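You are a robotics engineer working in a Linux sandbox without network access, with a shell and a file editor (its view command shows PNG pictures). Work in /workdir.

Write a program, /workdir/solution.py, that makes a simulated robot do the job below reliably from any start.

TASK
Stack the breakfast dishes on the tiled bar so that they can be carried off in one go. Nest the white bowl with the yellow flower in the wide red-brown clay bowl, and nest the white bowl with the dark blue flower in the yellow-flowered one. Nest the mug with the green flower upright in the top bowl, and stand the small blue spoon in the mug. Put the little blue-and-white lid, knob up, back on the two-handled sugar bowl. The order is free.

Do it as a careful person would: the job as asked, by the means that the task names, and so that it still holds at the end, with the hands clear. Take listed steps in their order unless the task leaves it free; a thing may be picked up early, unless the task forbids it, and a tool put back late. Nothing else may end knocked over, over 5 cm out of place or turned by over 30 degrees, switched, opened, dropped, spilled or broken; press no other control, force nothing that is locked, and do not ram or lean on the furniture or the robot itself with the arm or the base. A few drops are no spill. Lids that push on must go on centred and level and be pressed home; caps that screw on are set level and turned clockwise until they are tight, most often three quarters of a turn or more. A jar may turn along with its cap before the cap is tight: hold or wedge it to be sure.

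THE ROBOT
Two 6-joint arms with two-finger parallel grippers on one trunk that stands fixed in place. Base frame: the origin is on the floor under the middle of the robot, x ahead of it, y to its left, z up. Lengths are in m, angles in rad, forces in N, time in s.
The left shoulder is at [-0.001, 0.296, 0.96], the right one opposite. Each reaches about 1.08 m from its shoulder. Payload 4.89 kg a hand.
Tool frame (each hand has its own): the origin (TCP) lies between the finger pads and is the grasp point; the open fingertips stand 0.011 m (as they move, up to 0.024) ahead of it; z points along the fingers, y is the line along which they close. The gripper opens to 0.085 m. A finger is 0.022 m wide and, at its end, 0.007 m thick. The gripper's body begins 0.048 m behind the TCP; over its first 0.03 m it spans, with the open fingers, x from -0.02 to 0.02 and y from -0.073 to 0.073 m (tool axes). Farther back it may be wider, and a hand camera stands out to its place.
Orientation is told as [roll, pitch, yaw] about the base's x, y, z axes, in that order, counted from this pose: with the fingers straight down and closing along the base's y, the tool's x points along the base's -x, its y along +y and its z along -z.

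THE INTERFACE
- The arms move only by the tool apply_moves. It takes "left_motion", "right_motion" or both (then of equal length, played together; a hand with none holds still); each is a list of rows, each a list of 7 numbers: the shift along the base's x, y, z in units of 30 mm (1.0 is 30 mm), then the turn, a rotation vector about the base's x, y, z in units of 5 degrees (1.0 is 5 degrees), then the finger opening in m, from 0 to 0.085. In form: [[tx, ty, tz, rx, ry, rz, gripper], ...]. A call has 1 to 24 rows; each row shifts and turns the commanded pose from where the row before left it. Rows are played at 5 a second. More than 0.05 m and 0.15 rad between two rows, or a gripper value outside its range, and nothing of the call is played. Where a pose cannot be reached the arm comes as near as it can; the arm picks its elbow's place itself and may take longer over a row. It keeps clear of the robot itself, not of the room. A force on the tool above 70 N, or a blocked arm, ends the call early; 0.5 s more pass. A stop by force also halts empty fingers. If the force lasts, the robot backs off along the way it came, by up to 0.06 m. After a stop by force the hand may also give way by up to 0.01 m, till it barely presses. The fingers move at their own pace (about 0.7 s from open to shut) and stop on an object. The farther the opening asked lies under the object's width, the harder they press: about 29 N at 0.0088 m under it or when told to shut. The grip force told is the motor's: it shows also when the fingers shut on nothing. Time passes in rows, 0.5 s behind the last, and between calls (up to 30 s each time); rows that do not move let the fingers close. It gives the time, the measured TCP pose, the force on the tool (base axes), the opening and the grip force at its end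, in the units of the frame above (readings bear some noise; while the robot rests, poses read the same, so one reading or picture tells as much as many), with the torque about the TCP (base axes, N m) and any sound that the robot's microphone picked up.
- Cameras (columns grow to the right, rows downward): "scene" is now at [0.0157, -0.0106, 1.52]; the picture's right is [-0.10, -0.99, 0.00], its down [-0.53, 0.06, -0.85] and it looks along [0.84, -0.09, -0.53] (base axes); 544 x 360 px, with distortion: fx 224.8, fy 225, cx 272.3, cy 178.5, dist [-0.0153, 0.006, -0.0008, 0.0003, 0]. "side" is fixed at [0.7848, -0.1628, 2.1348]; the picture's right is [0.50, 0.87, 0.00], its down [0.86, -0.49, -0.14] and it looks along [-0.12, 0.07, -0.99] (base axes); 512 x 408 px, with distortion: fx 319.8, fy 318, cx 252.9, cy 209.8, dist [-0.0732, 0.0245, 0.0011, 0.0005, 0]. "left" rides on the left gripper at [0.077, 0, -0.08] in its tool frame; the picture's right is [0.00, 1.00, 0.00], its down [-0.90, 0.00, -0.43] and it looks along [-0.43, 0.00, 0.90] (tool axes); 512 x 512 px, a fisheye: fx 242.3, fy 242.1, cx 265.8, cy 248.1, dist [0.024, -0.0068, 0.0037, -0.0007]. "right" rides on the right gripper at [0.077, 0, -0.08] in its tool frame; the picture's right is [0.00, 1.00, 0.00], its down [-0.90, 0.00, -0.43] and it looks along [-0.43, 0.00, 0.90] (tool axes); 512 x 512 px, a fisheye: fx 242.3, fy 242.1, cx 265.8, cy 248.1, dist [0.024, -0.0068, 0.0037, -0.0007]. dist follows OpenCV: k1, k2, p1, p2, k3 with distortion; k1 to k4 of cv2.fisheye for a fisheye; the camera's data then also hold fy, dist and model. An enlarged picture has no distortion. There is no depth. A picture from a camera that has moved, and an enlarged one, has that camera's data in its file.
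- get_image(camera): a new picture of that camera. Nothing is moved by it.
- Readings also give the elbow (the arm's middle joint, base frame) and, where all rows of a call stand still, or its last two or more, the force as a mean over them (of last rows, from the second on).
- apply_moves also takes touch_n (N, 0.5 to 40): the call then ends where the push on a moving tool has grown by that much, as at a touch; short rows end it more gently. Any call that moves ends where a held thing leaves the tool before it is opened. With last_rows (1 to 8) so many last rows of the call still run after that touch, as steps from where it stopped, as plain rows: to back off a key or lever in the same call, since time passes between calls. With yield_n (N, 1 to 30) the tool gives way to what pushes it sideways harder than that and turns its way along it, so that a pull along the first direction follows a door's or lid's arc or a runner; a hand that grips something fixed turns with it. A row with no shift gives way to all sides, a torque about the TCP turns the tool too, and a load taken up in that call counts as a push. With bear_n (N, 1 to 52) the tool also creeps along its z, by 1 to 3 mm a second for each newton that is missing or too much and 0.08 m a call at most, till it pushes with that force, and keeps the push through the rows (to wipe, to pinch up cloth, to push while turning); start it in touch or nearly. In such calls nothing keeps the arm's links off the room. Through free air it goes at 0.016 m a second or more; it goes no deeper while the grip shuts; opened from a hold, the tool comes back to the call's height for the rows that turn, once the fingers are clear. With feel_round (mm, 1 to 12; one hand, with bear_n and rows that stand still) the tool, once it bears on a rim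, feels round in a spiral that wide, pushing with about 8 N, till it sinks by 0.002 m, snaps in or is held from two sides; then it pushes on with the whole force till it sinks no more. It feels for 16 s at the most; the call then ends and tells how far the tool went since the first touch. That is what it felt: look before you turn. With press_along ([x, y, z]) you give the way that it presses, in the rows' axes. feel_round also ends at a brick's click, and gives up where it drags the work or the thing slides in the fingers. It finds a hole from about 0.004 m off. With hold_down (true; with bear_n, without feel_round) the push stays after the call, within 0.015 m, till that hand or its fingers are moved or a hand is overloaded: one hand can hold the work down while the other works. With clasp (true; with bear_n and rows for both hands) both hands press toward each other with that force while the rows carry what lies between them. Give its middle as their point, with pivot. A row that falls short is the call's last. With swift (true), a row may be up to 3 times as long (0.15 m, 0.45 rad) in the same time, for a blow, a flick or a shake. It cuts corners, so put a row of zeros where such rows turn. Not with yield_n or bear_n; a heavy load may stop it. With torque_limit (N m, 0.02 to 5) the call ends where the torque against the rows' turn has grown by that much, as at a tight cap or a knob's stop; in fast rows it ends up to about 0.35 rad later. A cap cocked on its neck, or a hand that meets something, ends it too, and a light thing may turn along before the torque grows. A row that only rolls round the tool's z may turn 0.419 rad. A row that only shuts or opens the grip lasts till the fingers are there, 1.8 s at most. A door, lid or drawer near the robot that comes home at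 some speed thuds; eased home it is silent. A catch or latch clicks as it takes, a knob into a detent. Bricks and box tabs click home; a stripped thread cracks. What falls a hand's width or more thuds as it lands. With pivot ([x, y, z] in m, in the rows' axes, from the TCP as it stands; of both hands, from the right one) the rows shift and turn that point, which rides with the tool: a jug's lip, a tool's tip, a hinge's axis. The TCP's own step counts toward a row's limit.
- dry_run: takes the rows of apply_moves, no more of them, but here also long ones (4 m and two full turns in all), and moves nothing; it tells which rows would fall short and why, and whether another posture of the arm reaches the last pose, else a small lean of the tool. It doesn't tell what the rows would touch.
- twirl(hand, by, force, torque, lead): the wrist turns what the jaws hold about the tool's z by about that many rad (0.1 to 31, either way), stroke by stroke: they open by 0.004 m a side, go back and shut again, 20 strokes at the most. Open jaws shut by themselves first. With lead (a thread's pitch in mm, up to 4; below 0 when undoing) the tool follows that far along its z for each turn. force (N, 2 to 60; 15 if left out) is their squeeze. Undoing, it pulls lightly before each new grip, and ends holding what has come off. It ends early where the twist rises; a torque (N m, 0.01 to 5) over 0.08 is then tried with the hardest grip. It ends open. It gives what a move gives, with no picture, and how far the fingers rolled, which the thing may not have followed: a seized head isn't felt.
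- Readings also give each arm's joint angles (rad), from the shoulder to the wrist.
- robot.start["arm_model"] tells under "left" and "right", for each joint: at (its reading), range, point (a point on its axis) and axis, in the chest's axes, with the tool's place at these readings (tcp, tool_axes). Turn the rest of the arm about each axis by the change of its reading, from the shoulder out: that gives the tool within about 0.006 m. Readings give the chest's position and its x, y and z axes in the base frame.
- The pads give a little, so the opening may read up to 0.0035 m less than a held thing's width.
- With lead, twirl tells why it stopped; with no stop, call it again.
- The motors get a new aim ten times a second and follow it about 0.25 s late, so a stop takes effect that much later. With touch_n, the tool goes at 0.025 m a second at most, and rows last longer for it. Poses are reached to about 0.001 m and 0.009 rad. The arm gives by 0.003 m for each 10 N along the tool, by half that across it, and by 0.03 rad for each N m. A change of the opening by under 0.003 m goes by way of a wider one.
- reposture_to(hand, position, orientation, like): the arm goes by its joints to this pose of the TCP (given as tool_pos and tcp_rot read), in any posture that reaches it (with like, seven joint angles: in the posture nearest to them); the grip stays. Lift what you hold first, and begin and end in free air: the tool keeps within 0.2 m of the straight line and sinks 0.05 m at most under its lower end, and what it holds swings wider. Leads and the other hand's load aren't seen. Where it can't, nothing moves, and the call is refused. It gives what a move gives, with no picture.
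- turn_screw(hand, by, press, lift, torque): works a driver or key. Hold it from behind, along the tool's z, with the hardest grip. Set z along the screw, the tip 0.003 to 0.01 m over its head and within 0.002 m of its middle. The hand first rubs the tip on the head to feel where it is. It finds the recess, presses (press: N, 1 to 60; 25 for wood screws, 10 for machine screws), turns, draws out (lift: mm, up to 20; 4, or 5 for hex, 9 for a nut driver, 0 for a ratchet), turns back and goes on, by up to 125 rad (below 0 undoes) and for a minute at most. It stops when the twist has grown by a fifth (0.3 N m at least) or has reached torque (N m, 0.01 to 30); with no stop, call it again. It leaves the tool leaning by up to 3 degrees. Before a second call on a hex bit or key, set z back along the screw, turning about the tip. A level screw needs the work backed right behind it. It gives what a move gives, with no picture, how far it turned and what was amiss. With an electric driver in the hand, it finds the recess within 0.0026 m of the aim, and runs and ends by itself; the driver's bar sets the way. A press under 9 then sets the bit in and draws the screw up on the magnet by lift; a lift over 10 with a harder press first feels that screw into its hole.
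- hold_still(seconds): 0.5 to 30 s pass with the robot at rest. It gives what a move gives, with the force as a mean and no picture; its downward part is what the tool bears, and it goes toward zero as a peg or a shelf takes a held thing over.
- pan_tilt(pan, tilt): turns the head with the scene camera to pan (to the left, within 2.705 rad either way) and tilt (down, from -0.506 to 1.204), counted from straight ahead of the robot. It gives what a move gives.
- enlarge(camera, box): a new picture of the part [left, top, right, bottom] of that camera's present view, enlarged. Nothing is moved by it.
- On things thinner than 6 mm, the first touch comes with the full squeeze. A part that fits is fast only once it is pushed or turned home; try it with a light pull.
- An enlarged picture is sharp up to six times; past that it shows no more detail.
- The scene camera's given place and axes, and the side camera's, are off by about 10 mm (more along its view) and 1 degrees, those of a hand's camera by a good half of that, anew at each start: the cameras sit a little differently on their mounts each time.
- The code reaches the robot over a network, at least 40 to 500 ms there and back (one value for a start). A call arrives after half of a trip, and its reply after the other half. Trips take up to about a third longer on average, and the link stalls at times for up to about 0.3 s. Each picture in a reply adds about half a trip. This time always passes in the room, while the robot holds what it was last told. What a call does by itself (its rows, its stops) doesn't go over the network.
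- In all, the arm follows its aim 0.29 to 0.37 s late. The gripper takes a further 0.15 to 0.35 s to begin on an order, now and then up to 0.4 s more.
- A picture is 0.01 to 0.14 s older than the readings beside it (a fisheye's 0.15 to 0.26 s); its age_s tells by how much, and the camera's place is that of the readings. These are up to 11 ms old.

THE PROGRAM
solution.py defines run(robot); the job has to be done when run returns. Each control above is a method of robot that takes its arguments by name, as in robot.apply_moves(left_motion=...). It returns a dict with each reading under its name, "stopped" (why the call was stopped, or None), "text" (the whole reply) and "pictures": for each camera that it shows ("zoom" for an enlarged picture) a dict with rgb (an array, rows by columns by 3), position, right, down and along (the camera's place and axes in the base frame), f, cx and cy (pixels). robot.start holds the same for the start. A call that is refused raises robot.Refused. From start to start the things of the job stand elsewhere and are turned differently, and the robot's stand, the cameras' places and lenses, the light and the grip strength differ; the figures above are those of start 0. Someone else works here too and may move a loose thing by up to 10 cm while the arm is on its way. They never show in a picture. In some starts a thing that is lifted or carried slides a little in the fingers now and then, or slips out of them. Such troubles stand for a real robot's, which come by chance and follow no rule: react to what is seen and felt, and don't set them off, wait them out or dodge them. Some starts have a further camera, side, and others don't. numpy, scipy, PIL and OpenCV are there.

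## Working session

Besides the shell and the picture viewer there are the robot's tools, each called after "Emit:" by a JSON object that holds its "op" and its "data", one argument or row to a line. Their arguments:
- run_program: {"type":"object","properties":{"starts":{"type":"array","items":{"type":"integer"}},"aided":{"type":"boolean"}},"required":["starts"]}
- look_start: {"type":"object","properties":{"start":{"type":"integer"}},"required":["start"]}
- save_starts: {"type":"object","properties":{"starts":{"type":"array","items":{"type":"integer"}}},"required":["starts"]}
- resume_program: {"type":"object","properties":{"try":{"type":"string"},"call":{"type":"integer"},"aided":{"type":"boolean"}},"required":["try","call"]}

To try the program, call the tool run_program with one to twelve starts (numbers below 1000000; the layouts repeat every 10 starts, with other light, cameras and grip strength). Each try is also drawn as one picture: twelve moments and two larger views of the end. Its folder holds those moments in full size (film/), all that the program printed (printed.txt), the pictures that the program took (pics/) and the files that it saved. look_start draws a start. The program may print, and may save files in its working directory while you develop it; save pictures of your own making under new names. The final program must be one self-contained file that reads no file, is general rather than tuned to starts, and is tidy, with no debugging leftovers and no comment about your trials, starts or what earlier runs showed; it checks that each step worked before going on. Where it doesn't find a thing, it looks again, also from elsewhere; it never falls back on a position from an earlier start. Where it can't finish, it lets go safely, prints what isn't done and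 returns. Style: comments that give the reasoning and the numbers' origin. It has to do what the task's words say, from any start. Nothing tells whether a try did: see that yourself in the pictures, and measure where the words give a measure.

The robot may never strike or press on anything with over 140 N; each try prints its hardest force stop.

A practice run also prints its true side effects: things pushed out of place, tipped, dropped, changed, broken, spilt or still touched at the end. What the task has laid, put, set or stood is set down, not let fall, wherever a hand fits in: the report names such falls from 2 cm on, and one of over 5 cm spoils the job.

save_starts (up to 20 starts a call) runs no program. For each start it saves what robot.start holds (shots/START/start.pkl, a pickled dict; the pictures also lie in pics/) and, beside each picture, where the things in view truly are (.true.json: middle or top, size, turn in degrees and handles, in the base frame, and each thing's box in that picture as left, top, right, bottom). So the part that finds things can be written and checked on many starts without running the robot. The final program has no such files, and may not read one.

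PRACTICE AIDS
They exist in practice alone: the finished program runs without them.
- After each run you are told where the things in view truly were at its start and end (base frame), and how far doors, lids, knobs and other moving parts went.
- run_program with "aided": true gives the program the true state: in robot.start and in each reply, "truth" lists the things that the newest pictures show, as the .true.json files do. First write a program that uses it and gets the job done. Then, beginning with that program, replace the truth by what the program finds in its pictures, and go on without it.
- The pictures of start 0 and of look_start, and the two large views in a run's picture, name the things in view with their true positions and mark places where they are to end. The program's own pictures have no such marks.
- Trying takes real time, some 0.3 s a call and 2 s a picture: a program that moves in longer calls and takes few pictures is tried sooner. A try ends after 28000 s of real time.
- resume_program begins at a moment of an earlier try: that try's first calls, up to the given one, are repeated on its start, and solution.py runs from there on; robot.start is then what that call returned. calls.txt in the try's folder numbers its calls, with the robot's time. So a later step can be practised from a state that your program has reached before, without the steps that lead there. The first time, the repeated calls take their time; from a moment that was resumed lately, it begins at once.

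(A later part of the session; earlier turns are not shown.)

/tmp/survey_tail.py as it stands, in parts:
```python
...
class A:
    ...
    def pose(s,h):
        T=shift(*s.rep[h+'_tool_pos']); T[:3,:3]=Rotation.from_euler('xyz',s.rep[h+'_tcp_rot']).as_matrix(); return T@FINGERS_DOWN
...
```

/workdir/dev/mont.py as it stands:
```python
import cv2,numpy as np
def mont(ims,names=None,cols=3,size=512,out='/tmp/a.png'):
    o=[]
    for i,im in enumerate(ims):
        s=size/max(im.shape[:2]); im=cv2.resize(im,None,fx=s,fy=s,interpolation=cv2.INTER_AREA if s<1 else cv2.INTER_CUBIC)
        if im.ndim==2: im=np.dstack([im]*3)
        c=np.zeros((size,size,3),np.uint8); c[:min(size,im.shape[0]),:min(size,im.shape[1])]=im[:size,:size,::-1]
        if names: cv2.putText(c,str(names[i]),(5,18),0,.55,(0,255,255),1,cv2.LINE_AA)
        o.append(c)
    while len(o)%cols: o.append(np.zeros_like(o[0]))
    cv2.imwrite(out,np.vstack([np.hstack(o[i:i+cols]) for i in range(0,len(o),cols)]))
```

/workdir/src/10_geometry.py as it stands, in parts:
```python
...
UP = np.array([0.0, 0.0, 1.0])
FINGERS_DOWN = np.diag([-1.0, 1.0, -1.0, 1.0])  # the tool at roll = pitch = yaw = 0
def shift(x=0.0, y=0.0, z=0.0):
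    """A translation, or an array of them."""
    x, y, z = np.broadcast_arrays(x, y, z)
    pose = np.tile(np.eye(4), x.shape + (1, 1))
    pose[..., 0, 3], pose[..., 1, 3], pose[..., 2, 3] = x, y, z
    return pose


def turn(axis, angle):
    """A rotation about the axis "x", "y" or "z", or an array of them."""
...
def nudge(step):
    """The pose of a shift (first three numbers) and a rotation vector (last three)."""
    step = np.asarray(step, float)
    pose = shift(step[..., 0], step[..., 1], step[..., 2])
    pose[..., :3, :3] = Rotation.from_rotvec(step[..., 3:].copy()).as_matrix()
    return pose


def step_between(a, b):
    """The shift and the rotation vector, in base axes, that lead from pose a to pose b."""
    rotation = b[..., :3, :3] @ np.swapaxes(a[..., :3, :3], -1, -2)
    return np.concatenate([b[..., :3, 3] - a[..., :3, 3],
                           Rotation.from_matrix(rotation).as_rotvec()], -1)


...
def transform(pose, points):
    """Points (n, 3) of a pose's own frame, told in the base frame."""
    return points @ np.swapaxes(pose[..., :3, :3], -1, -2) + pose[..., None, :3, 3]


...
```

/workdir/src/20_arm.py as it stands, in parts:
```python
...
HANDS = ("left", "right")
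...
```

View /tmp/a.png

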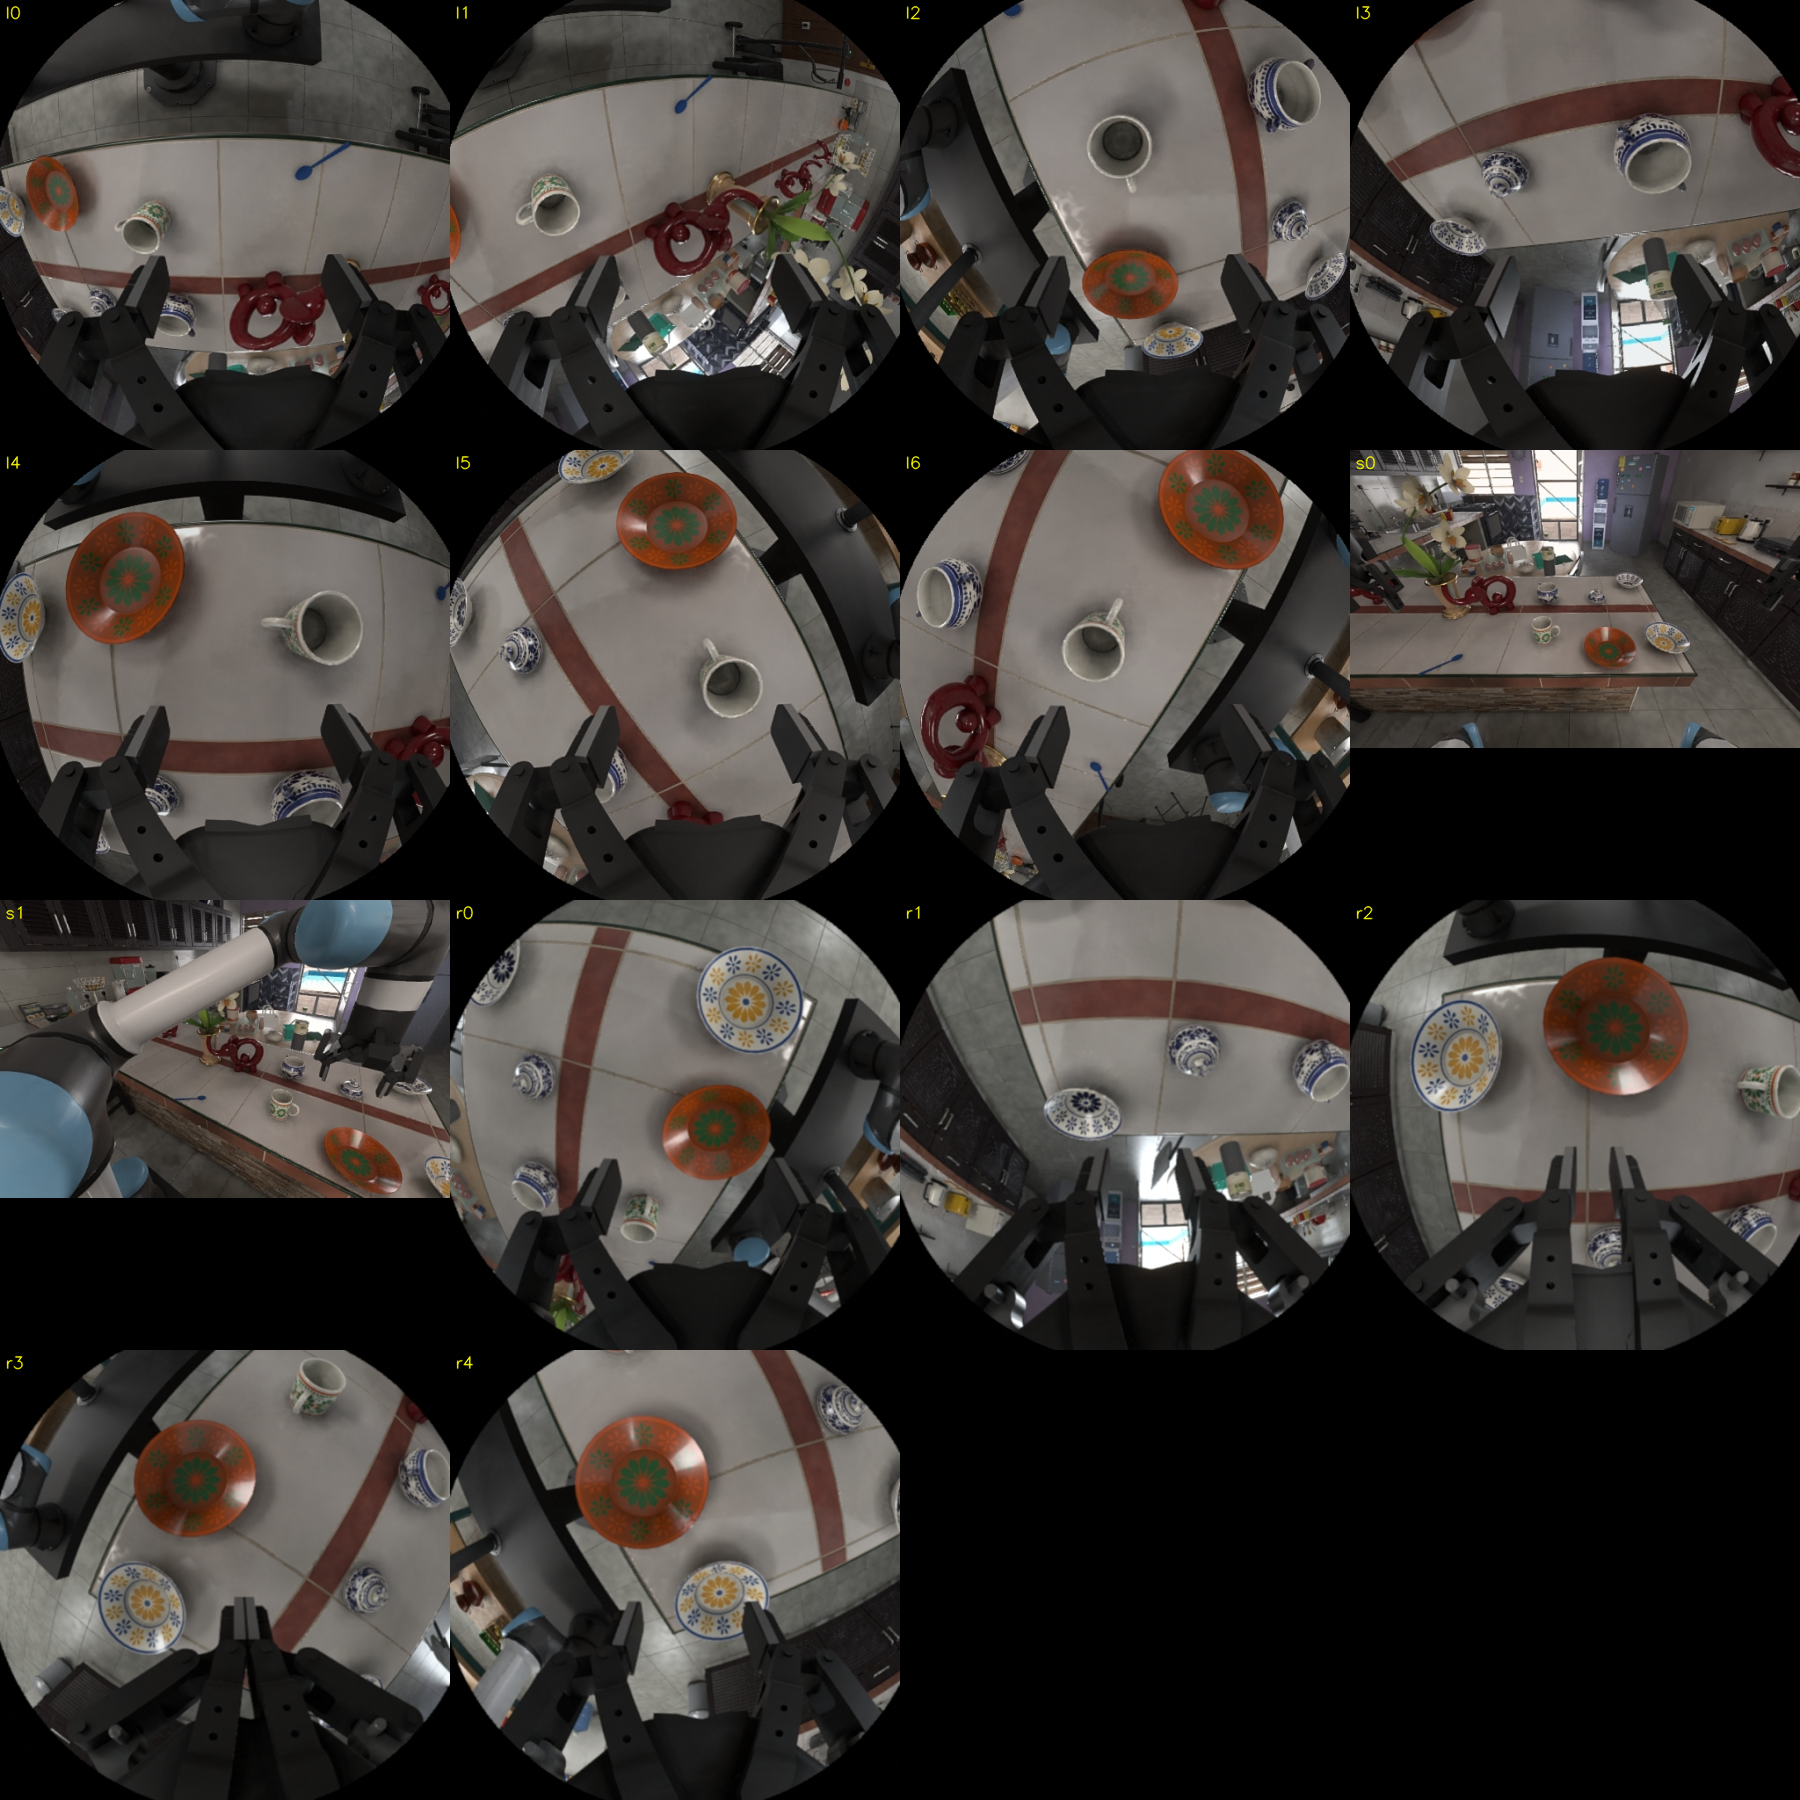

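```bash
cd /workdir && cat > src/30_camera.py <<'E'
# ---------------------------------------------------------------------------
# Cameras
# ---------------------------------------------------------------------------

BAR = 0.94  # height of the bar's tiles over the floor
# Where things are looked for: all of the bar that either hand can reach.
SEARCH_X, SEARCH_Y = (0.30, 1.16), (-0.62, 0.90)

# White-balanced RGB to brightness, red against green, and blue against yellow.
OPPONENTS = np.array([[1 / 3, 1 / 3, 1 / 3], [1, -1, 0], [-0.5, -0.5, 1]], np.float32)


def grid(xs, ys, z):
    """A level grid of points, shaped (len(xs), len(ys), 3)."""
    return np.stack(np.broadcast_arrays(xs[:, None], ys[None, :], z), -1)


def fingertip(opening):
    """How far the tips stand ahead of the TCP: 11 mm wide open, 24 mm shut, on an arc."""
    return np.interp(opening, [0.0, 0.03, 0.06, 0.085], [0.024, 0.0235, 0.019, 0.011])


class View:
    """One picture, its camera, and which of its pixels may be trusted."""

    def __init__(self, picture, mount=np.eye(4)):
        self.told = shift(*picture["position"])
        self.told[:3, :3] = np.transpose([picture["right"], picture["down"], picture["along"]])
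        self.pose = self.told @ mount
        self.focal = np.array([picture["f"], picture.get("fy", picture["f"])], np.float32)
        self.centre = np.array([picture["cx"], picture["cy"]], np.float32)
        self.fisheye = picture.get("model") == "fisheye"
        self.dist = [float(k) for k in picture.get("dist", [0] * 5)]
        self.rgb = np.ascontiguousarray(picture["rgb"])
        self.clear = np.zeros(self.rgb.shape[:2], np.uint8)
        self.clear[2:-2, 2:-2] = 1
        if self.fisheye:  # its picture goes black beyond about 1.1 rad off the axis
            disc = np.zeros_like(self.clear)
            cv2.circle(disc, tuple(map(int, self.centre)), int(1.08 * self.focal[0]), 1, -1)
            self.clear &= disc
        # The bright, nearly grey pixels are the tiles and the glaze. Dividing by
        # their colour takes out the camera's gain and colour cast.
        pixels = self.rgb[self.clear > 0][::7].astype(np.float32)
        pixels = pixels[np.ptp(pixels, axis=1) < 0.28 * pixels.max(1)]
        light = pixels.sum(1)
        white = np.median(pixels[light >= np.percentile(light, 60)], axis=0)
        self.colour = (self.rgb.astype(np.float32) / white) @ OPPONENTS.T
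        self.blurred = {}

    def pixels_of(self, local):
        """Where points given in the camera's own frame lie in the picture."""
        x, y, z = np.moveaxis(local, -1, 0)
        k = self.dist
        if self.fisheye:
            r = np.sqrt(x * x + y * y) + 1e-9
            angle = np.minimum(np.arctan2(r, z), 1.5)
            a2 = angle * angle
            scale = angle * (1 + a2 * (k[0] + a2 * (k[1] + a2 * (k[2] + a2 * k[3])))) / r
            u, v = x * scale, y * scale
        else:
            x, y = (np.clip(c / np.maximum(z, 1e-4), -2, 2) for c in (x, y))
            r2 = x * x + y * y
            scale = 1 + r2 * (k[0] + r2 * (k[1] + r2 * k[4]))
            u = x * scale + 2 * k[2] * x * y + k[3] * (r2 + 2 * x * x)
            v = y * scale + 2 * k[3] * x * y + k[2] * (r2 + 2 * y * y)
        return (np.stack([u, v], -1) * self.focal + self.centre).astype(np.float32)

    def project(self, points):
        return self.pixels_of((points - self.pose[:3, 3]) @ self.pose[:3, :3])

    def hide(self, points):
        """Distrust the pixels that a convex body with these corners covers."""
        cv2.fillConvexPoly(self.clear, cv2.convexHull(np.int32(self.project(points))), 0)
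        self.blurred = {}

    def hide_fingers(self, tool, opening):
        """Distrust the pads, the links that flare out behind them and the gripper's body."""
        gap, tip = opening / 2, fingertip(opening)
        pad = [(gap - 0.001, tip + 0.001), (gap + 0.009, tip + 0.001),
               (gap + 0.017, tip - 0.04), (gap - 0.001, tip - 0.04)]
        links = [(gap - 0.001, tip - 0.038), (gap + 0.024, tip - 0.038),
                 (0.085, -0.065), (0.03, -0.08), (0.0, -0.065)]
        body = [(-0.045, -0.05), (0.045, -0.05), (0.06, -0.085), (-0.06, -0.085)]
        for outline, half_width in ((pad, 0.012), (links, 0.02), (body, 0.03)):
            for side in (-1, 1):
                self.hide(transform(tool, np.array(
                    [(x, side * y, z) for y, z in outline for x in (-half_width, half_width)])))

    def sample(self, pixels, blur=0.0):
        """Colour and trust (four channels) at these pixels, blurred by so many pixels."""
        level = int(np.clip(np.round(np.log2(max(blur, 0.1)) * 2), -2, 8))
        if level not in self.blurred:
            colour = self.colour
            if level > -2:
                colour = cv2.GaussianBlur(colour, (0, 0), 2 ** (level / 2))
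            self.blurred[level] = np.dstack([colour, self.clear.astype(np.float32)])
        flat = pixels.reshape(len(pixels), -1, 2)
        found = cv2.remap(self.blurred[level], flat, None, cv2.INTER_LINEAR)
        return found.reshape(pixels.shape[:-1] + (4,))


def landmarks(view):
    """SIFT features of a view, as base-frame directions' ground points and descriptors.

    The picture is first laid flat on a plane at the dishes' middle height, 1 mm to
    the pixel, so that a painted petal looks alike from every side.
    """
    xs, ys = np.arange(*SEARCH_X, 0.001), np.arange(*SEARCH_Y, 0.001)
    pixels = view.project(grid(xs, ys, BAR + 0.02))
    flat = cv2.cvtColor(cv2.remap(view.rgb, pixels, None, cv2.INTER_CUBIC), cv2.COLOR_RGB2GRAY)
    trusted = cv2.remap(cv2.erode(view.clear, np.ones((15, 15))), pixels, None, cv2.INTER_NEAREST)
    sift = cv2.SIFT_create(nfeatures=1500, contrastThreshold=0.015)
    keys = list({key.pt: key for key in sift.detect(flat, trusted)}.values())
    for key in keys:
        key.angle = 0  # all the flat pictures lie the same way round
    keys, descriptors = sift.compute(flat, keys)
    if len(keys) < 2:
        return np.zeros((0, 3)), np.zeros((0, 128))
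    column, row = (np.array([key.pt for key in keys]) - 0.25).T  # SIFT's quarter-pixel offset
    return np.c_[xs[0] + 0.001 * row, ys[0] + 0.001 * column, 0 * row + BAR + 0.02], descriptors


def calibrate(views):
    """How a hand's camera really sits on its mount, and how well that is known (in m).

    The told mount is off by some 5 mm and 0.5 degrees, more than the lid's play.
    With the true one, rays to the same landmark from any two views meet.
    """
    marks = [landmarks(view) for view in views]
    pairs = []
    for i, j in combinations(range(len(views)), 2):
        (at_i, look_i), (at_j, look_j) = marks[i], marks[j]
        if min(len(at_i), len(at_j)) < 2:
            continue
        unlike = cdist(look_i, look_j) + 1e4 * (cdist(at_i, at_j) > 0.05)
        best, (first, second) = unlike.argmin(1), np.sort(unlike, 1)[:, :2].T
        sure = (first < np.minimum(0.8 * second, 250)) & (unlike.argmin(0)[best] == range(len(best)))
        ends = [(views[k].told, transform(np.linalg.inv(views[k].pose), at))
                for k, at in ((i, at_i[sure]), (j, at_j[best[sure]]))]
        pairs.append([(told, ray / np.linalg.norm(ray, axis=1)[:, None]) for told, ray in ends])

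    def misses(step):
        """By how many pixels each pair of rays misses, and a weak pull to the told mount."""
        parts = [step / [0.02, 0.02, 0.02, 0.04, 0.04, 0.04]]
        for (told_a, ray_a), (told_b, ray_b) in pairs:
            a, b = told_a @ nudge(step), told_b @ nudge(step)
            ray_a, ray_b = ray_a @ a[:3, :3].T, ray_b @ b[:3, :3].T
            base = b[:3, 3] - a[:3, 3]
            size = np.linalg.norm(np.c_[np.cross(ray_a, base), np.cross(ray_b, base)], axis=1)
            parts.append(views[0].focal[0] * (np.cross(ray_a, ray_b) @ base) / size)
        return np.concatenate(parts)

    step = np.zeros(6)
    for tolerance in (3.0, 1.0, 0.4):  # pixels; wrong matches count for less each round
        fit = least_squares(misses, step, loss="cauchy", f_scale=tolerance, x_scale=0.005)
        step = fit.x
    variance = 0.3 ** 2 * np.diag(np.linalg.inv(fit.jac.T @ fit.jac))  # SIFT is good to 0.3 px
    return nudge(step), np.sqrt(variance[:3].sum())


E
cat > src/00_head.py <<'E'
from itertools import combinations, product

import cv2
import numpy as np
from scipy.optimize import least_squares
from scipy.spatial import cKDTree
from scipy.spatial.distance import cdist
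from scipy.spatial.transform import Rotation

E
cat > dev/data.py <<'E'
import sys,glob,pickle,time,os; sys.path.insert(0,'/workdir/dev')
from mont import mont
for f in sorted(glob.glob('/workdir/src/*.py')): exec(compile(open(f).read(),f,'exec'))
def tool_of(rep,h):
    T=shift(*rep[h+'_tool_pos']); T[:3,:3]=Rotation.from_euler('xyz',rep[h+'_tcp_rot']).as_matrix(); return T@FINGERS_DOWN
def truth_of(L):
    T={}
    for n,r,_ in L:
        for t in r.get('truth',[]):
            nm=t['name']
            if 'top' in t and 'mug' in nm: T['mug']=shift(*t['top'][:2],BAR)@turn('z',np.radians(t.get('yaw',0)))
            if 'centre' not in t: continue
            k={'clay bowl':'clay','enamel spoon':'spoon','sugar bowl':'sugar','sugar bowl lid':'lid'}.get(nm)
            if nm=='talavera bowl': k='yellow' if t['centre'][0]<.72 else 'blue'
            if k: T[k]=shift(*t['centre'][:2],BAR)@turn('z',np.radians(t['yaw']))
    return T
def survey(s,mounts=None):
    L=pickle.load(open(f'/workdir/runs/006_start{s}/log.pkl','rb')); V={}
    for n,r,rep in L:
        for c,p in r['pictures'].items():
            if c=='side' or (n=='start' and c=='scene'): continue
            v=View(p,mounts[c] if mounts and c in mounts else np.eye(4)); v.cam=c
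            if c in HANDS: v.hide_fingers(tool_of(rep,c),rep[c+'_grip_width'])
            V[c[0]+'S' if n=='start' else n]=v
    return V,truth_of(L)
def masked(v): return (v.rgb*(.5+.5*v.clear[...,None])+np.array([0,60,60])*(1-v.clear[...,None])).astype(np.uint8)
E
cat > /tmp/t.py <<'E'
from data import *
M={}
for s in range(20,30):
    V,T=survey(s); M[s]={}
    if s==29: mont([masked(V[k]) for k in ('r0','r1','r2','r3','r4','lS')],cols=3,size=450)
    for h in HANDS:
        vs=[v for v in V.values() if v.cam==h]; t=time.time()
        m,e=calibrate(vs); M[s][h]=m
        print(s,h,np.round(step_between(np.eye(4),m)*1e3,1),'sd',round(e*1e3,2),'t',round(time.time()-t,1),np.round([np.median(v.rgb[...,1][v.colour[...,0]>.3]/v.colour[...,0][v.colour[...,0]>.3]) for v in vs]))
pickle.dump(M,open('/workdir/dev/mounts.pkl','wb'))
E
cd dev && cp /tmp/t.py t.py && python t.py
```

```text
20 left [-1.7  3.1  1.1  0.4  1.8  1.7] sd 0.26 t 10.4 [140. 149. 155. 173. 171. 175. 169. 163.]
20 right [-6.2  1.5 -1.5  2.  -1.3 -6.5] sd 0.2 t 7.6 [140. 146. 151. 140. 140. 135.]
21 left [ 1.  -3.4 -3.1 -0.8  3.9 -2.8] sd 0.29 t 12.5 [100. 113. 102. 114. 122. 117. 118. 109.]
21 right [  1.4  -1.9 -10.1   2.9  -0.2  -4.9] sd 0.22 t 8.5 [123. 114. 113. 112. 120. 122.]
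22 left [-1.3  1.1 -5.3 -6.8  1.   3.8] sd 0.23 t 9.8 [140. 150. 160. 149. 157. 153. 152. 156.]
22 right [ -3.   -1.9 -14.2  -1.4  -4.7   3.3] sd 0.16 t 8.7 [139. 121. 118. 114. 118. 123.]
23 left [ 5.9  1.7 -6.3 -2.  -2.6  1.6] sd 0.3 t 12.4 [132. 131. 152. 153. 138. 131. 147. 142.]
23 right [ 1.3 -4.5 -0.6  5.7  5.1 10.4] sd 0.18 t 8.9 [141. 130. 133. 130. 130. 140.]
24 left [ 1.8  0.8  5.3  0.2 -5.7 -0.1] sd 0.21 t 10.9 [134. 138. 133. 151. 150. 159. 147. 155.]
24 right [ 0.4  6.2 -3.9 -9.9  7.1  9.3] sd 0.18 t 8.1 [107. 116. 108. 123. 115. 122.]
25 left [ 1.   1.4 -2.9 -6.7 -4.8 -1.4] sd 0.25 t 11.7 [118. 119. 137. 140. 142. 136. 136. 139.]
25 right [ 8.1  2.1  1.3 -1.5 -0.6 -6.2] sd 0.19 t 8.8 [120. 113. 112. 124. 129. 123.]
26 left [ 3.5  1.1 -2.9  8.5 -2.1 -9.8] sd 0.28 t 12.0 [141. 157. 149. 167. 164. 162. 165. 159.]
26 right [-0.   5.2 18.2 -6.9 -8.9  4.2] sd 0.17 t 8.8 [128. 130. 134. 150. 134. 152.]
27 left [ -1.1  -0.5  14.8   3.3 -10.6 -14.8] sd 0.32 t 12.2 [126. 121. 136. 143. 139. 143. 139. 127.]
27 right [-0.6  4.5 -4.  -7.  -8.5  7.3] sd 0.22 t 8.0 [118. 110. 125. 127. 115. 122.]
28 left [  1.4   3.9 -10.9 -14.    5.7  11.4] sd 0.24 t 12.1 [176. 173. 160. 171. 179. 178. 175. 159.]
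28 right [ 2.2 -1.5 -1.5 -7.  -9.2 -0.5] sd 0.17 t 8.6 [147. 154. 142. 126. 143. 134.]
29 left [-6.9  3.1  6.  -1.6  2.5  3.4] sd 0.25 t 11.4 [130. 121. 127. 127. 118. 114. 129. 126.]
29 right [-5.2  0.5 -1.7 -1.2 -1.6 -2.6] sd 0.19 t 8.2 [129. 124. 132. 119. 118. 132.]
```

View /tmp/a.png

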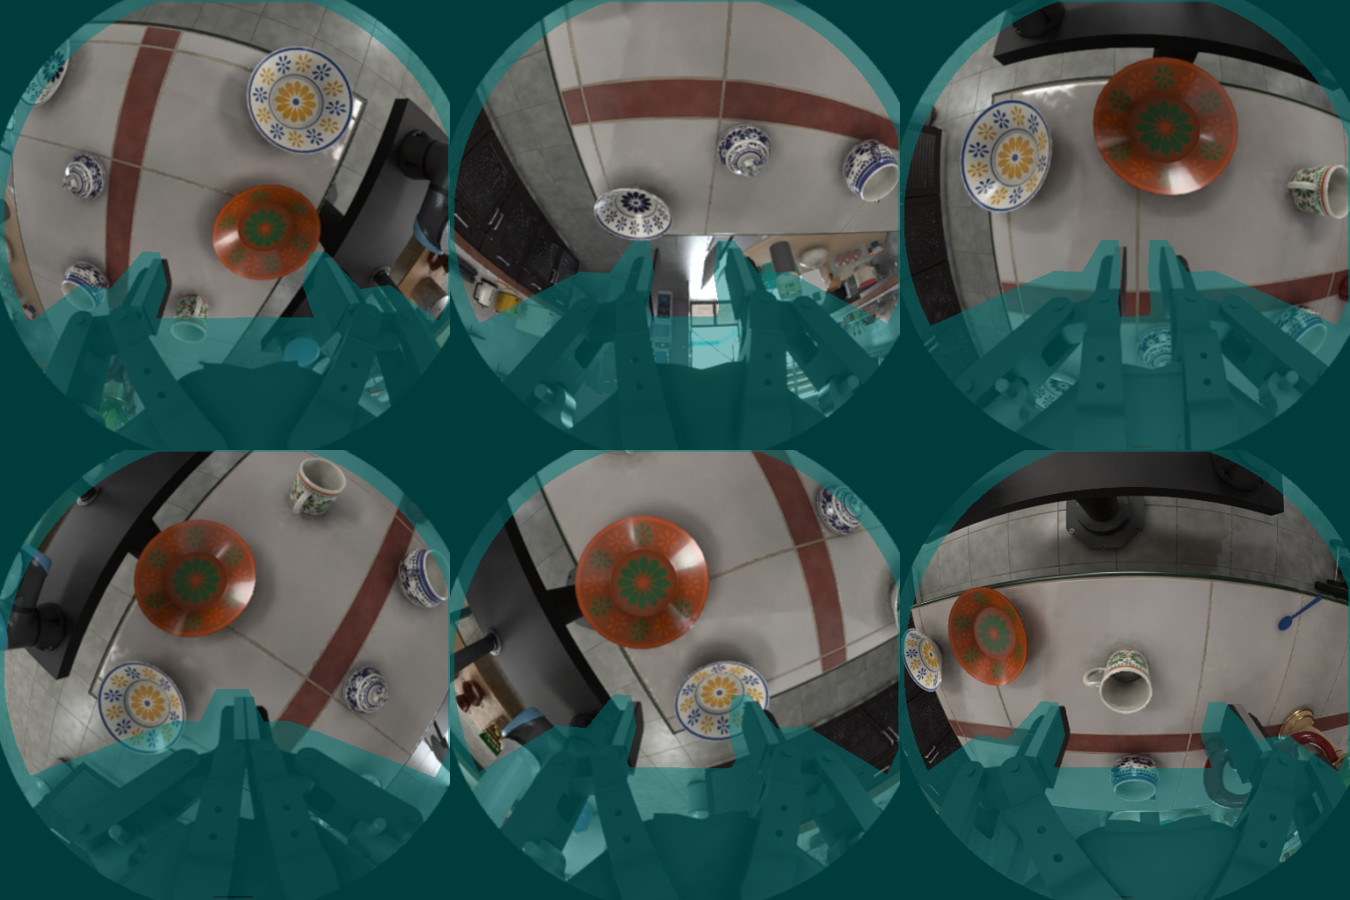

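```bash
cd /workdir && cat > src/40_shapes.py <<'E'
# ---------------------------------------------------------------------------
# What the dishes look like, and where a picture shows them
# ---------------------------------------------------------------------------
#
# Sizes (in mm) and colours (RGB as a share of the tiles' white) were measured in
# close pictures from a calibrated hand camera. A thing's frame has its origin on
# its axis, level with the surface that it stands on, and z up.

class Round:
    """A turned dish, painted in rings.

    Each row of the profile is radius, height and the mean colour of the band that
    ends there. Averaged round the axis, petals and dots become plain rings, so the
    way the dish is turned does not matter.
    """

    yaws = np.zeros(1)
    free = np.array([1, 1, 1, 1, 1, 0])

    def __init__(self, profile, mouth=None):
        self.corners = np.array([row[:2] for row in profile]) / 1000
        self.paint = np.array([row[2] for row in profile[1:]], np.float32) @ OPPONENTS.T
        self.mouth = mouth and np.array(mouth) / 1000
        self.radius, self.height = self.corners.max(0)

    def probes(self, step):
        """Points and normals (sector, spoke, ring, 3) and colours (1, ring, 3), step apart."""
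        spokes = 2 if step > 0.004 else 4
        along = np.r_[0, np.cumsum(np.linalg.norm(np.diff(self.corners, axis=0), axis=1))]
        at = np.arange(step / 2, along[-1], step)
        r, z, dr, dz = (np.interp(s, along, self.corners[:, k])
                        for s in (at, at + 0.0001) for k in (0, 1))
        azimuth = np.linspace(0, 2 * np.pi, 12 * spokes, endpoint=False).reshape(12, spokes, 1)

        def spun(out, up):
            return np.stack([out * np.cos(azimuth), out * np.sin(azimuth), up + 0 * azimuth], -1)

        fine = at[:, None] + step * SMEAR
        band = np.clip(np.searchsorted(along, fine) - 1, 0, len(self.paint) - 1)
        return spun(r, z), spun(z - dz, dr - r) / 0.0001, self.paint[band].mean(1)[None]

    def exposed(self, points, normals, sight):
        """How squarely each point faces the camera; 0 if the dish's own rim hides it."""
        facing = np.clip((sight * normals).sum(-1) * 3 - 0.4, 0, 1)
        if self.mouth is not None:
            radius, height = self.mouth
            inner = (normals[..., :2] * points[..., :2]).sum(-1) <= 1e-6
            way = np.maximum(height - points[..., 2], 0) / np.maximum(sight[..., 2], 1e-3)
            crossing = np.linalg.norm(points[..., :2] + way[..., None] * sight[..., :2], axis=-1)
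            facing *= ~inner | (crossing < radius) | (points[..., 2] >= height - 0.002)
        return facing

    def outline(self, margin=0.0):
        azimuth = np.linspace(0, 2 * np.pi, 24, endpoint=False)[:, None]
        r, z = self.corners[:, 0] + margin, self.corners[:, 1]
        return np.stack([r * np.cos(azimuth), r * np.sin(azimuth), z + 0 * azimuth],
                        -1).reshape(-1, 3)


class Spoon:
    """The flat blue spoon, x toward its bowl: 140 mm long, the bowl 40 by 28.5 mm."""

    yaws = np.radians(np.arange(0, 360, 7.5))
    free = np.ones(6)
    radius, height = 0.07, 0.004
    paint = np.array([(0.95, 0.95, 0.95), (0.22, 0.41, 0.77)], np.float32) @ OPPONENTS.T

    def probes(self, step):
        """Lines across the handle and the bowl, and out through either end."""
        across = np.arange(-0.024, 0.0241, step)[None, :, None]
        spread = np.array([-0.002, 0.002])[:, None, None]
        lines = [((x, 0), (0, 1)) for x in (-0.06, -0.04, -0.02, 0.0, 0.02, 0.042, 0.05, 0.058)]
        lines += [((-0.07, 0), (1, 0)), ((0.07, 0), (1, 0))]
        flat = np.array([np.add(start, across * way + spread * way[::-1]) for start, way in lines])
        ways = np.array([way for _, way in lines])[:, None, None, None]
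        x, y = np.moveaxis(flat[..., None, :] + step * SMEAR[:, None] * ways, -1, 0)
        handle = (x > -0.07) & (x < 0.04) & (abs(y) < np.interp(x, [-0.07, 0.03], [0.0055, 0.003]))
        bowl = np.hypot((x - 0.05) / 0.02, y / 0.01425) < 1
        points = np.concatenate([flat, np.full(flat.shape[:-1] + (1,), 0.003)], -1)
        return points, 0 * points + UP, self.paint[(handle | bowl).astype(int)].mean((1, 3))

    def exposed(self, points, normals, sight):
        return np.clip(abs((sight * normals).sum(-1)) * 6 - 0.4, 0, 1)

    def outline(self, margin=0.0):
        return np.array([(x + np.sign(x) * margin, side * (y + margin), 0.002) for side in (-1, 1)
                         for x, y in ((-0.07, 0.006), (0.045, 0.015), (0.07, 0.009))])


# Offsets, in probe steps, over which the paint is averaged to match the picture's blur.
SMEAR = np.array([-1.0, -0.6, -0.35, -0.15, 0.0, 0.15, 0.35, 0.6, 1.0])
GLAZE = (1.1, 1.1, 1.1)


def white_bowl(dot, flower, sprigs, band):
    return Round([(0, 16), (5.5, 16, band), (9, 16, dot), (33, 16, flower),
                  (36, 16, (0.9, 0.9, 0.9)), (42, 21.9, (0.9, 0.9, 0.9)), (44.5, 24.3, band),
                  (48, 27.7, (1.0, 1.0, 1.0)), (72, 51.2, sprigs), (75, 54.1, GLAZE),
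                  (78.3, 57.3, band), (80, 57, GLAZE)], mouth=(79, 57.5))


SHAPES = {
    "clay": Round([(0, 13.5), (7, 13.5, (0.93, 0.39, 0.13)), (12, 13.5, (0.6, 0.4, 0.2)),
                   (39, 13.5, (0.33, 0.45, 0.23)), (46, 13.5, (0.66, 0.33, 0.16)),
                   (70, 31.6, (0.72, 0.38, 0.2)), (89, 45.9, (0.88, 0.48, 0.26)),
                   (94.5, 50, (1.05, 0.53, 0.28)), (103, 50, (0.85, 0.85, 0.85))],
                  mouth=(94.5, 50)),
    "yellow": white_bowl((0.9, 0.88, 0.8), (0.91, 0.72, 0.38), (0.88, 0.88, 0.85), (0.3, 0.45, 0.77)),
    "blue": white_bowl((0.85, 0.85, 0.85), (0.38, 0.39, 0.45), (0.8, 0.8, 0.83), (0.31, 0.33, 0.5)),
    "mug": Round([(35, 60), (35.5, 80, (0.7, 0.7, 0.66)), (36, 93, (0.9, 0.9, 0.86)),
                  (39.8, 93, (1.25, 1.25, 1.2)), (39.6, 88.5, (1.0, 1.0, 0.96)),
                  (39.5, 83, (0.89, 0.43, 0.24)), (39.4, 81, (0.9, 0.88, 0.82)),
                  (39.2, 75, (0.62, 0.75, 0.65)), (39, 68, (0.92, 0.92, 0.88)),
                  (37.6, 19, (0.6, 0.7, 0.6)), (37.3, 11, (0.8, 0.8, 0.76)),
                  (37.2, 7, (0.64, 0.3, 0.17)), (37, 0, (0.65, 0.63, 0.6))], mouth=(36, 93)),
    "sugar": Round([(46, 70), (45, 92, (0.9, 0.9, 0.85)), (49.5, 92.5, (1.25, 1.25, 1.22)),
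                    (49.6, 90, GLAZE), (50, 80, (0.4, 0.44, 0.65)),
                    (52.6, 74.5, (0.4, 0.44, 0.65)), (53.5, 72, GLAZE),
                    (55.5, 67, (0.75, 0.75, 0.82)), (60, 55.5, GLAZE),
                    (56.7, 31, (0.57, 0.56, 0.63)), (54.8, 24, (0.8, 0.8, 0.8)),
                    (50, 12, (0.5, 0.5, 0.54))], mouth=(45, 92)),
    "lid": Round([(0, 68), (12, 68, (0.9, 0.9, 0.95)), (18, 61, (0.9, 0.9, 0.95)),
                  (9, 55, (0.6, 0.6, 0.6)), (9, 50.5, (0.6, 0.6, 0.6)), (19.5, 48.1, GLAZE),
                  (23, 46.3, (0.26, 0.3, 0.57)), (28, 43.5, (0.93, 0.93, 0.98)),
                  (33.3, 38.8, (0.93, 0.93, 0.98)), (36.8, 35.6, (1.3, 1.3, 1.3)),
                  (45, 20, (0.65, 0.66, 0.77)), (47.3, 12.6, (0.95, 0.95, 0.97)),
                  (47.7, 10, (0.26, 0.27, 0.47)), (48, 6, (0.9, 0.9, 0.9))]),
    "spoon": Spoon(),
}


@lru_cache(maxsize=None)
def probes(name, step):
    points, normals, paint = SHAPES[name].probes(step)
    rings = np.arange(points.shape[2])
    smooth = np.exp(-0.5 * ((rings[:, None] - rings) / 4.0) ** 2)
    return tuple(a.astype(np.float32) for a in (points, normals, paint, smooth))


def compare(name, view, poses, step, weights=None):
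    """Picture against paint for each pose, along lines probed every step.

    Both lose their running mean, which leaves the rings' edges and drops shading.
    Gives the misfits, scaled so that a line's squares sum to its share of the paint
    in sight times (1 - likeness); the shares; and the weights of the probes.
    """
    points, normals, paint, smooth = probes(name, step)
    in_camera = (np.linalg.inv(view.pose) @ poses).astype(np.float32)
    local = transform(in_camera, points.reshape(-1, 3)).reshape((-1,) + points.shape)
    blur = 0.35 * step * view.focal[0] / np.median(np.linalg.norm(in_camera[:, :3, 3], axis=1))
    found = view.sample(view.pixels_of(local), blur)
    if weights is None:
        sight = np.linalg.inv(in_camera)[:, None, None, None, :3, 3] - points
        sight /= np.linalg.norm(sight, axis=-1, keepdims=True)
        weights = found[..., 3] * SHAPES[name].exposed(points, normals, sight)
    weight = weights.mean(2)[..., None]
    seen = (found[..., :3] * weights[..., None]).mean(2) / (weight + 1e-6)
    seen, paint = (np.sqrt(weight) * (c - smooth @ (weight * c) / (smooth @ weight + 1e-6))
                   for c in (seen, paint))
    due = (paint ** 2).sum((2, 3), keepdims=True)
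    power = due + (seen ** 2).sum((2, 3), keepdims=True) + 1e-6
    share = due / full_contrast(name, step)
    return (seen - paint) * np.sqrt(share / power), share.sum((1, 2, 3)), weights


@lru_cache(maxsize=None)
def full_contrast(name, step):
    points, _, paint, smooth = probes(name, step)
    edges = paint - smooth @ paint / smooth.sum(1)[:, None]
    return (edges ** 2).sum() * len(points) / len(paint)


def likeness(name, views, poses, step):
    """From 1 for a perfect match to 0 for none. Little paint in sight counts against it."""
    match = sight = 0.0
    for view in views:
        parts = [compare(name, view, poses[i:i + 500], step)[:2] for i in range(0, len(poses), 500)]
        share = np.concatenate([share for _, share in parts])
        misfit = np.concatenate([(misfit ** 2).sum((1, 2, 3)) for misfit, _ in parts])
        match, sight = match + share - misfit, sight + share
    return match / (sight + 0.04)


def refine(name, views, start, spread, pivot=None, tries=0, steps=(0.004, 0.002, 0.001)):
    """The pose near start that fits the views best, and its likeness.

    spread gives the expected error, in m and rad, along and about the pivot's axes.
    """
    pivot = start if pivot is None else pivot
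    spread = np.asarray(spread, float)
    axes = np.eye(6)[spread > 0]

    def poses(errors):
        return pivot @ nudge(errors * spread) @ np.linalg.inv(pivot) @ start

    error = np.zeros(6)
    if tries:
        drawn = np.random.default_rng(0).normal(size=(tries, 6)) * (spread > 0)
        drawn *= np.linspace(0, 1.3, tries)[:, None]
        error = drawn[np.argmax(likeness(name, views, poses(drawn), steps[0]))]
    for step in steps:
        # Gauss-Newton; a trial turn moves paint 50 mm off the pivot by half a step.
        delta = 0.5 * step / (spread[spread > 0] * (axes @ [1, 1, 1, 0.05, 0.05, 0.05]))
        for _ in range(5):
            weights = [compare(name, view, poses(error[None]), step)[2] for view in views]

            def misfits(errors):
                parts = [compare(name, view, poses(errors), step, w)[0].reshape(len(errors), -1)
                         for view, w in zip(views, weights)]
                return np.hstack(parts + [0.02 * errors])

            trial = misfits(error + np.vstack([0 * axes[:1], axes.T.T * delta[:, None],
                                               -axes * delta[:, None]]))
            slope = (trial[1:1 + len(axes)] - trial[1 + len(axes):]) / (2 * delta[:, None])
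            move = np.linalg.lstsq(slope.T, -trial[0], rcond=None)[0] @ axes
            options = error + np.array([0, 0.5, 1, 2, 4])[:, None] * move
            best = np.argmin((misfits(options) ** 2).sum(1))
            error = options[best]
            if best == 0:
                break
    pose = poses(error)
    return pose, likeness(name, views, pose[None], 0.002)[0]


E
sed -i 's/^from itertools/from functools import lru_cache\nfrom itertools/' src/00_head.py
cat >> dev/data.py <<'E'
MOUNTS=pickle.load(open('/workdir/dev/mounts.pkl','rb'))
ONBAR=[.01,.01,0,0,0,0]
def crop(v,name,pose,size=225):
    c=v.project(pose[None,:3,3]+[0,0,.03])[0]; k=int(max(30,v.focal[0]*.11/np.linalg.norm(pose[:3,3]-v.pose[:3,3])))
    s=size/(2*k); A=np.array([[s,0,size/2-s*c[0]],[0,s,size/2-s*c[1]]])
    im=cv2.warpAffine((masked(v)*.3+v.rgb*.7).astype(np.uint8),A,(size,size),flags=cv2.INTER_CUBIC); im=np.clip(im*1.3,0,255).astype(np.uint8)
    for p in v.project(transform(pose,SHAPES[name].outline()[np.arange(len(SHAPES[name].outline()))%(len(SHAPES[name].corners))==RIM[name]] if name!='spoon' else SHAPES[name].outline())):
        cv2.circle(im,tuple(np.int32((A@[*p,1])*16)),16,(255,0,255),-1,cv2.LINE_AA,4)
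    return im
RIM=dict(clay=-2,yellow=-1,blue=-1,mug=3,sugar=2,lid=-1); RIM={k:v%len(SHAPES[k].corners) for k,v in RIM.items()}
E
cat > dev/t.py <<'E'
from data import *
R={k:[] for k in SHAPES}
for s in range(20,30):
    V,T=survey(s,MOUNTS[s])
    for name in SHAPES:
        for n,v in V.items():
            if v.cam=='scene': continue
            sh=compare(name,v,T[name][None],.002)[1][0]; d=np.linalg.norm(T[name][:3,3]-v.pose[:3,3])
            if sh<.2 or d>.55: continue
            t=time.time(); p,sc=refine(name,[v],T[name]@shift(.003,-.002),[.01,.01,0,0,0,.1*(name=='spoon')]); t=time.time()-t
            e=step_between(T[name],p)
            R[name].append([e[0]*1e3,e[1]*1e3,np.hypot(*e[:2])*1e3,sc,likeness(name,[v],p[None],.006)[0],sh,d,t])
np.set_printoptions(precision=2,suppress=True,linewidth=160)
for k,r in R.items():
    r=np.array(r); print(k,len(r)); print('  ',np.percentile(r,5,axis=0),'\n  ',np.median(r,0),'\n  ',np.percentile(r,95,axis=0))
E
cd dev && python t.py
```

```text
clay 111
   [-1.34 -1.24  0.34  0.71  0.77  0.62  0.32  0.07] 
   [-0.25 -0.1   0.93  0.8   0.87  1.    0.39  0.1 ] 
   [1.06 1.11 1.68 0.84 0.9  1.   0.51 0.16]
yellow 71
   [-1.41 -0.64  0.32  0.67  0.8   0.63  0.34  0.06] 
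   [-0.3   0.21  1.09  0.74  0.83  0.91  0.39  0.09] 
   [1.22 2.3  2.43 0.77 0.86 1.   0.54 0.16]
blue 30
   [-2.35 -0.73  0.59  0.61  0.58  0.27  0.37  0.07] 
   [-1.42  0.04  1.51  0.68  0.64  0.75  0.48  0.1 ] 
   [0.86 1.48 2.57 0.72 0.69 0.96 0.55 0.13]
mug 36
   [-2.46 -1.81  0.77  0.48  0.62  0.22  0.38  0.06] 
   [-0.67 -0.91  1.62  0.66  0.69  0.28  0.46  0.1 ] 
   [1.13 0.57 2.49 0.72 0.77 0.35 0.52 0.17]
sugar 20
   [-3.79 -3.03  1.71  0.61  0.64  0.26  0.42  0.07] 
   [-2.39 -0.65  2.64  0.65  0.72  0.38  0.5   0.1 ] 
   [-0.56  0.63  4.22  0.71  0.78  0.4   0.54  0.19]
lid 64
   [-2.03 -1.26  0.46  0.37  0.27  0.32  0.37  0.06] 
   [-0.89 -0.14  1.27  0.48  0.4   0.56  0.46  0.09] 
   [0.7  1.1  2.3  0.58 0.51 0.61 0.53 0.16]
spoon 55
   [-2.06 -1.17  0.34  0.75  0.83  0.27  0.37  0.02] 
   [ 0.05 -0.05  1.21  0.86  0.93  1.    0.46  0.04] 
   [1.59 1.51 2.36 0.92 0.94 1.   0.54 0.06]
```

```bash
cd /workdir/dev && cat > t.py <<'E'
from data import *
np.set_printoptions(precision=1,suppress=True,linewidth=200)
for s in range(20,30):
    V,T=survey(s,MOUNTS[s]); out=[]
    for h,names in (('right',('yellow','clay','blue','lid')),('left',('clay','mug','spoon','lid','sugar'))):
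      for name in names:
        vs=[v for v in V.values() if v.cam==h and compare(name,v,T[name][None],.002)[1][0]>.2]
        p,sc=refine(name,vs,T[name],[.01,.01,.01,0,0,.1*(name=='spoon')])
        out.append(f"{h[0]}{name[:3]} {step_between(T[name],p)[:3]*1e3}")
    print(s,*out)
E
python t.py
```

```text
20 ryel [-0.4 -0.1  0.1] rcla [-0.7 -0.6  0.6] rblu [-2.1 -0.1  0.7] rlid [ 2.7  1.8 -3.9] lcla [ 0.3  0.8 -1.1] lmug [-0.5  0.6 -2.4] lspo [ 0.6  1.7 -0.9] llid [ 1.5  0.1 -3.5] lsug [ 1.4  0.7 -4. ]
21 ryel [-0.5  1.1 -0.9] rcla [-0.6  0.6 -0.6] rblu [-0.9  1.1 -0.9] rlid [ 1.1  1.7 -3.5] lcla [-0.2 -0.9  0.3] lmug [-0.  -1.3 -1.4] lspo [ 0.2 -0.7  0.2] llid [ 1.9 -2.3 -2.9] lsug [ 1.  -1.6 -2.7]
22 ryel [-0.4 -0.4 -0.1] rcla [-0.5 -1.  -0.4] rblu [-1.  -0.8 -0.1] rlid [-0.4 -0.6 -1.2] lcla [0.9 0.3 0. ] lmug [ 0.6  0.3 -2.7] lspo [-0.3 -0.6  1. ] llid [ 0.6  0.3 -0.6] lsug [ 5.3  1.6 -5.2]
23 ryel [-0.8 -0.3  0.5] rcla [-0.9 -0.8  0.6] rblu [-2.4 -0.8  0.1] rlid [-1.1 -1.  -0.3] lcla [0.4 0.9 0.4] lmug [ 0.6  0.2 -1.9] lspo [ 0.2 -0.2  0.5] llid [ 3.1 -0.9 -3.3] lsug [ 2.6  0.7 -3.8]
24 ryel [ 1.4  0.2 -0.4] rcla [ 1.2 -0.4 -0.4] rblu [ 1.   0.1 -0.2] rlid [ 1.9  1.  -2.7] lcla [-0.9  0.5 -1.1] lmug [-1.2  0.7 -2.9] lspo [-1.5  0.8 -0.6] llid [-0.  -0.3 -3.2] lsug [ 0.3  0.4 -4. ]
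25 ryel [-0.9 -0.2  0.2] rcla [-0.8 -0.7  0.2] rblu [-1.3 -0.6 -0.1] rlid [-1.2 -0.6  0.2] lcla [0.3 0.3 0.1] lmug [ 0.5 -0.3 -1.8] lspo [ 0.8 -0.  -0.5] llid [ 0.9 -0.7 -1.7] lsug [ 2.  -0.8 -3.9]
26 ryel [-1.4 -0.1 -0.7] rcla [-1.2 -0.3 -0.5] rblu [-1.3 -0.5 -1.1] rlid [ 0.2  0.6 -3.4] lcla [-0.4  0.2  0. ] lmug [ 0.2  0.8 -2. ] lspo [ 0.7  0.5 -1.7] llid [ 0.6 -0.7 -1.9] lsug [ 1.  -0.8 -3.1]
27 ryel [-0.3  0.1  0.6] rcla [-0.3 -0.8 -0.1] rblu [-1.  -0.5 -0. ] rlid [-0.3 -0.6 -1.1] lcla [ 0.   0.4 -0.4] lmug [ 0.4  0.7 -2. ] lspo [ 1.7  1.1 -0.8] llid [ 1.6 -1.1 -2.8] lsug [ 4.5  0.5 -6.4]
28 ryel [0.6 0.6 0.3] rcla [0.5 0.1 0.4] rblu [ 0.5  0.6 -0.3] rlid [0.5 0.5 0.2] lcla [-1.3 -0.3 -0.1] lmug [-1.5 -0.5 -2.9] lspo [-1.3 -0.5 -1.2] llid [-0.9 -0.8 -1.9] lsug [ 2.4  0.7 -5.4]
29 ryel [1.1 0.  0.9] rcla [ 1.  -0.6  0.5] rblu [ 0.1 -0.   0.3] rlid [-0.3 -0.7  1.4] lcla [-0.4  0.3  0.2] lmug [-0.5 -0.8 -2.3] lspo [-1.7 -0.   1.1] llid [ 0.4 -0.5 -1.6] lsug [-0.6  0.2 -2.3]
```

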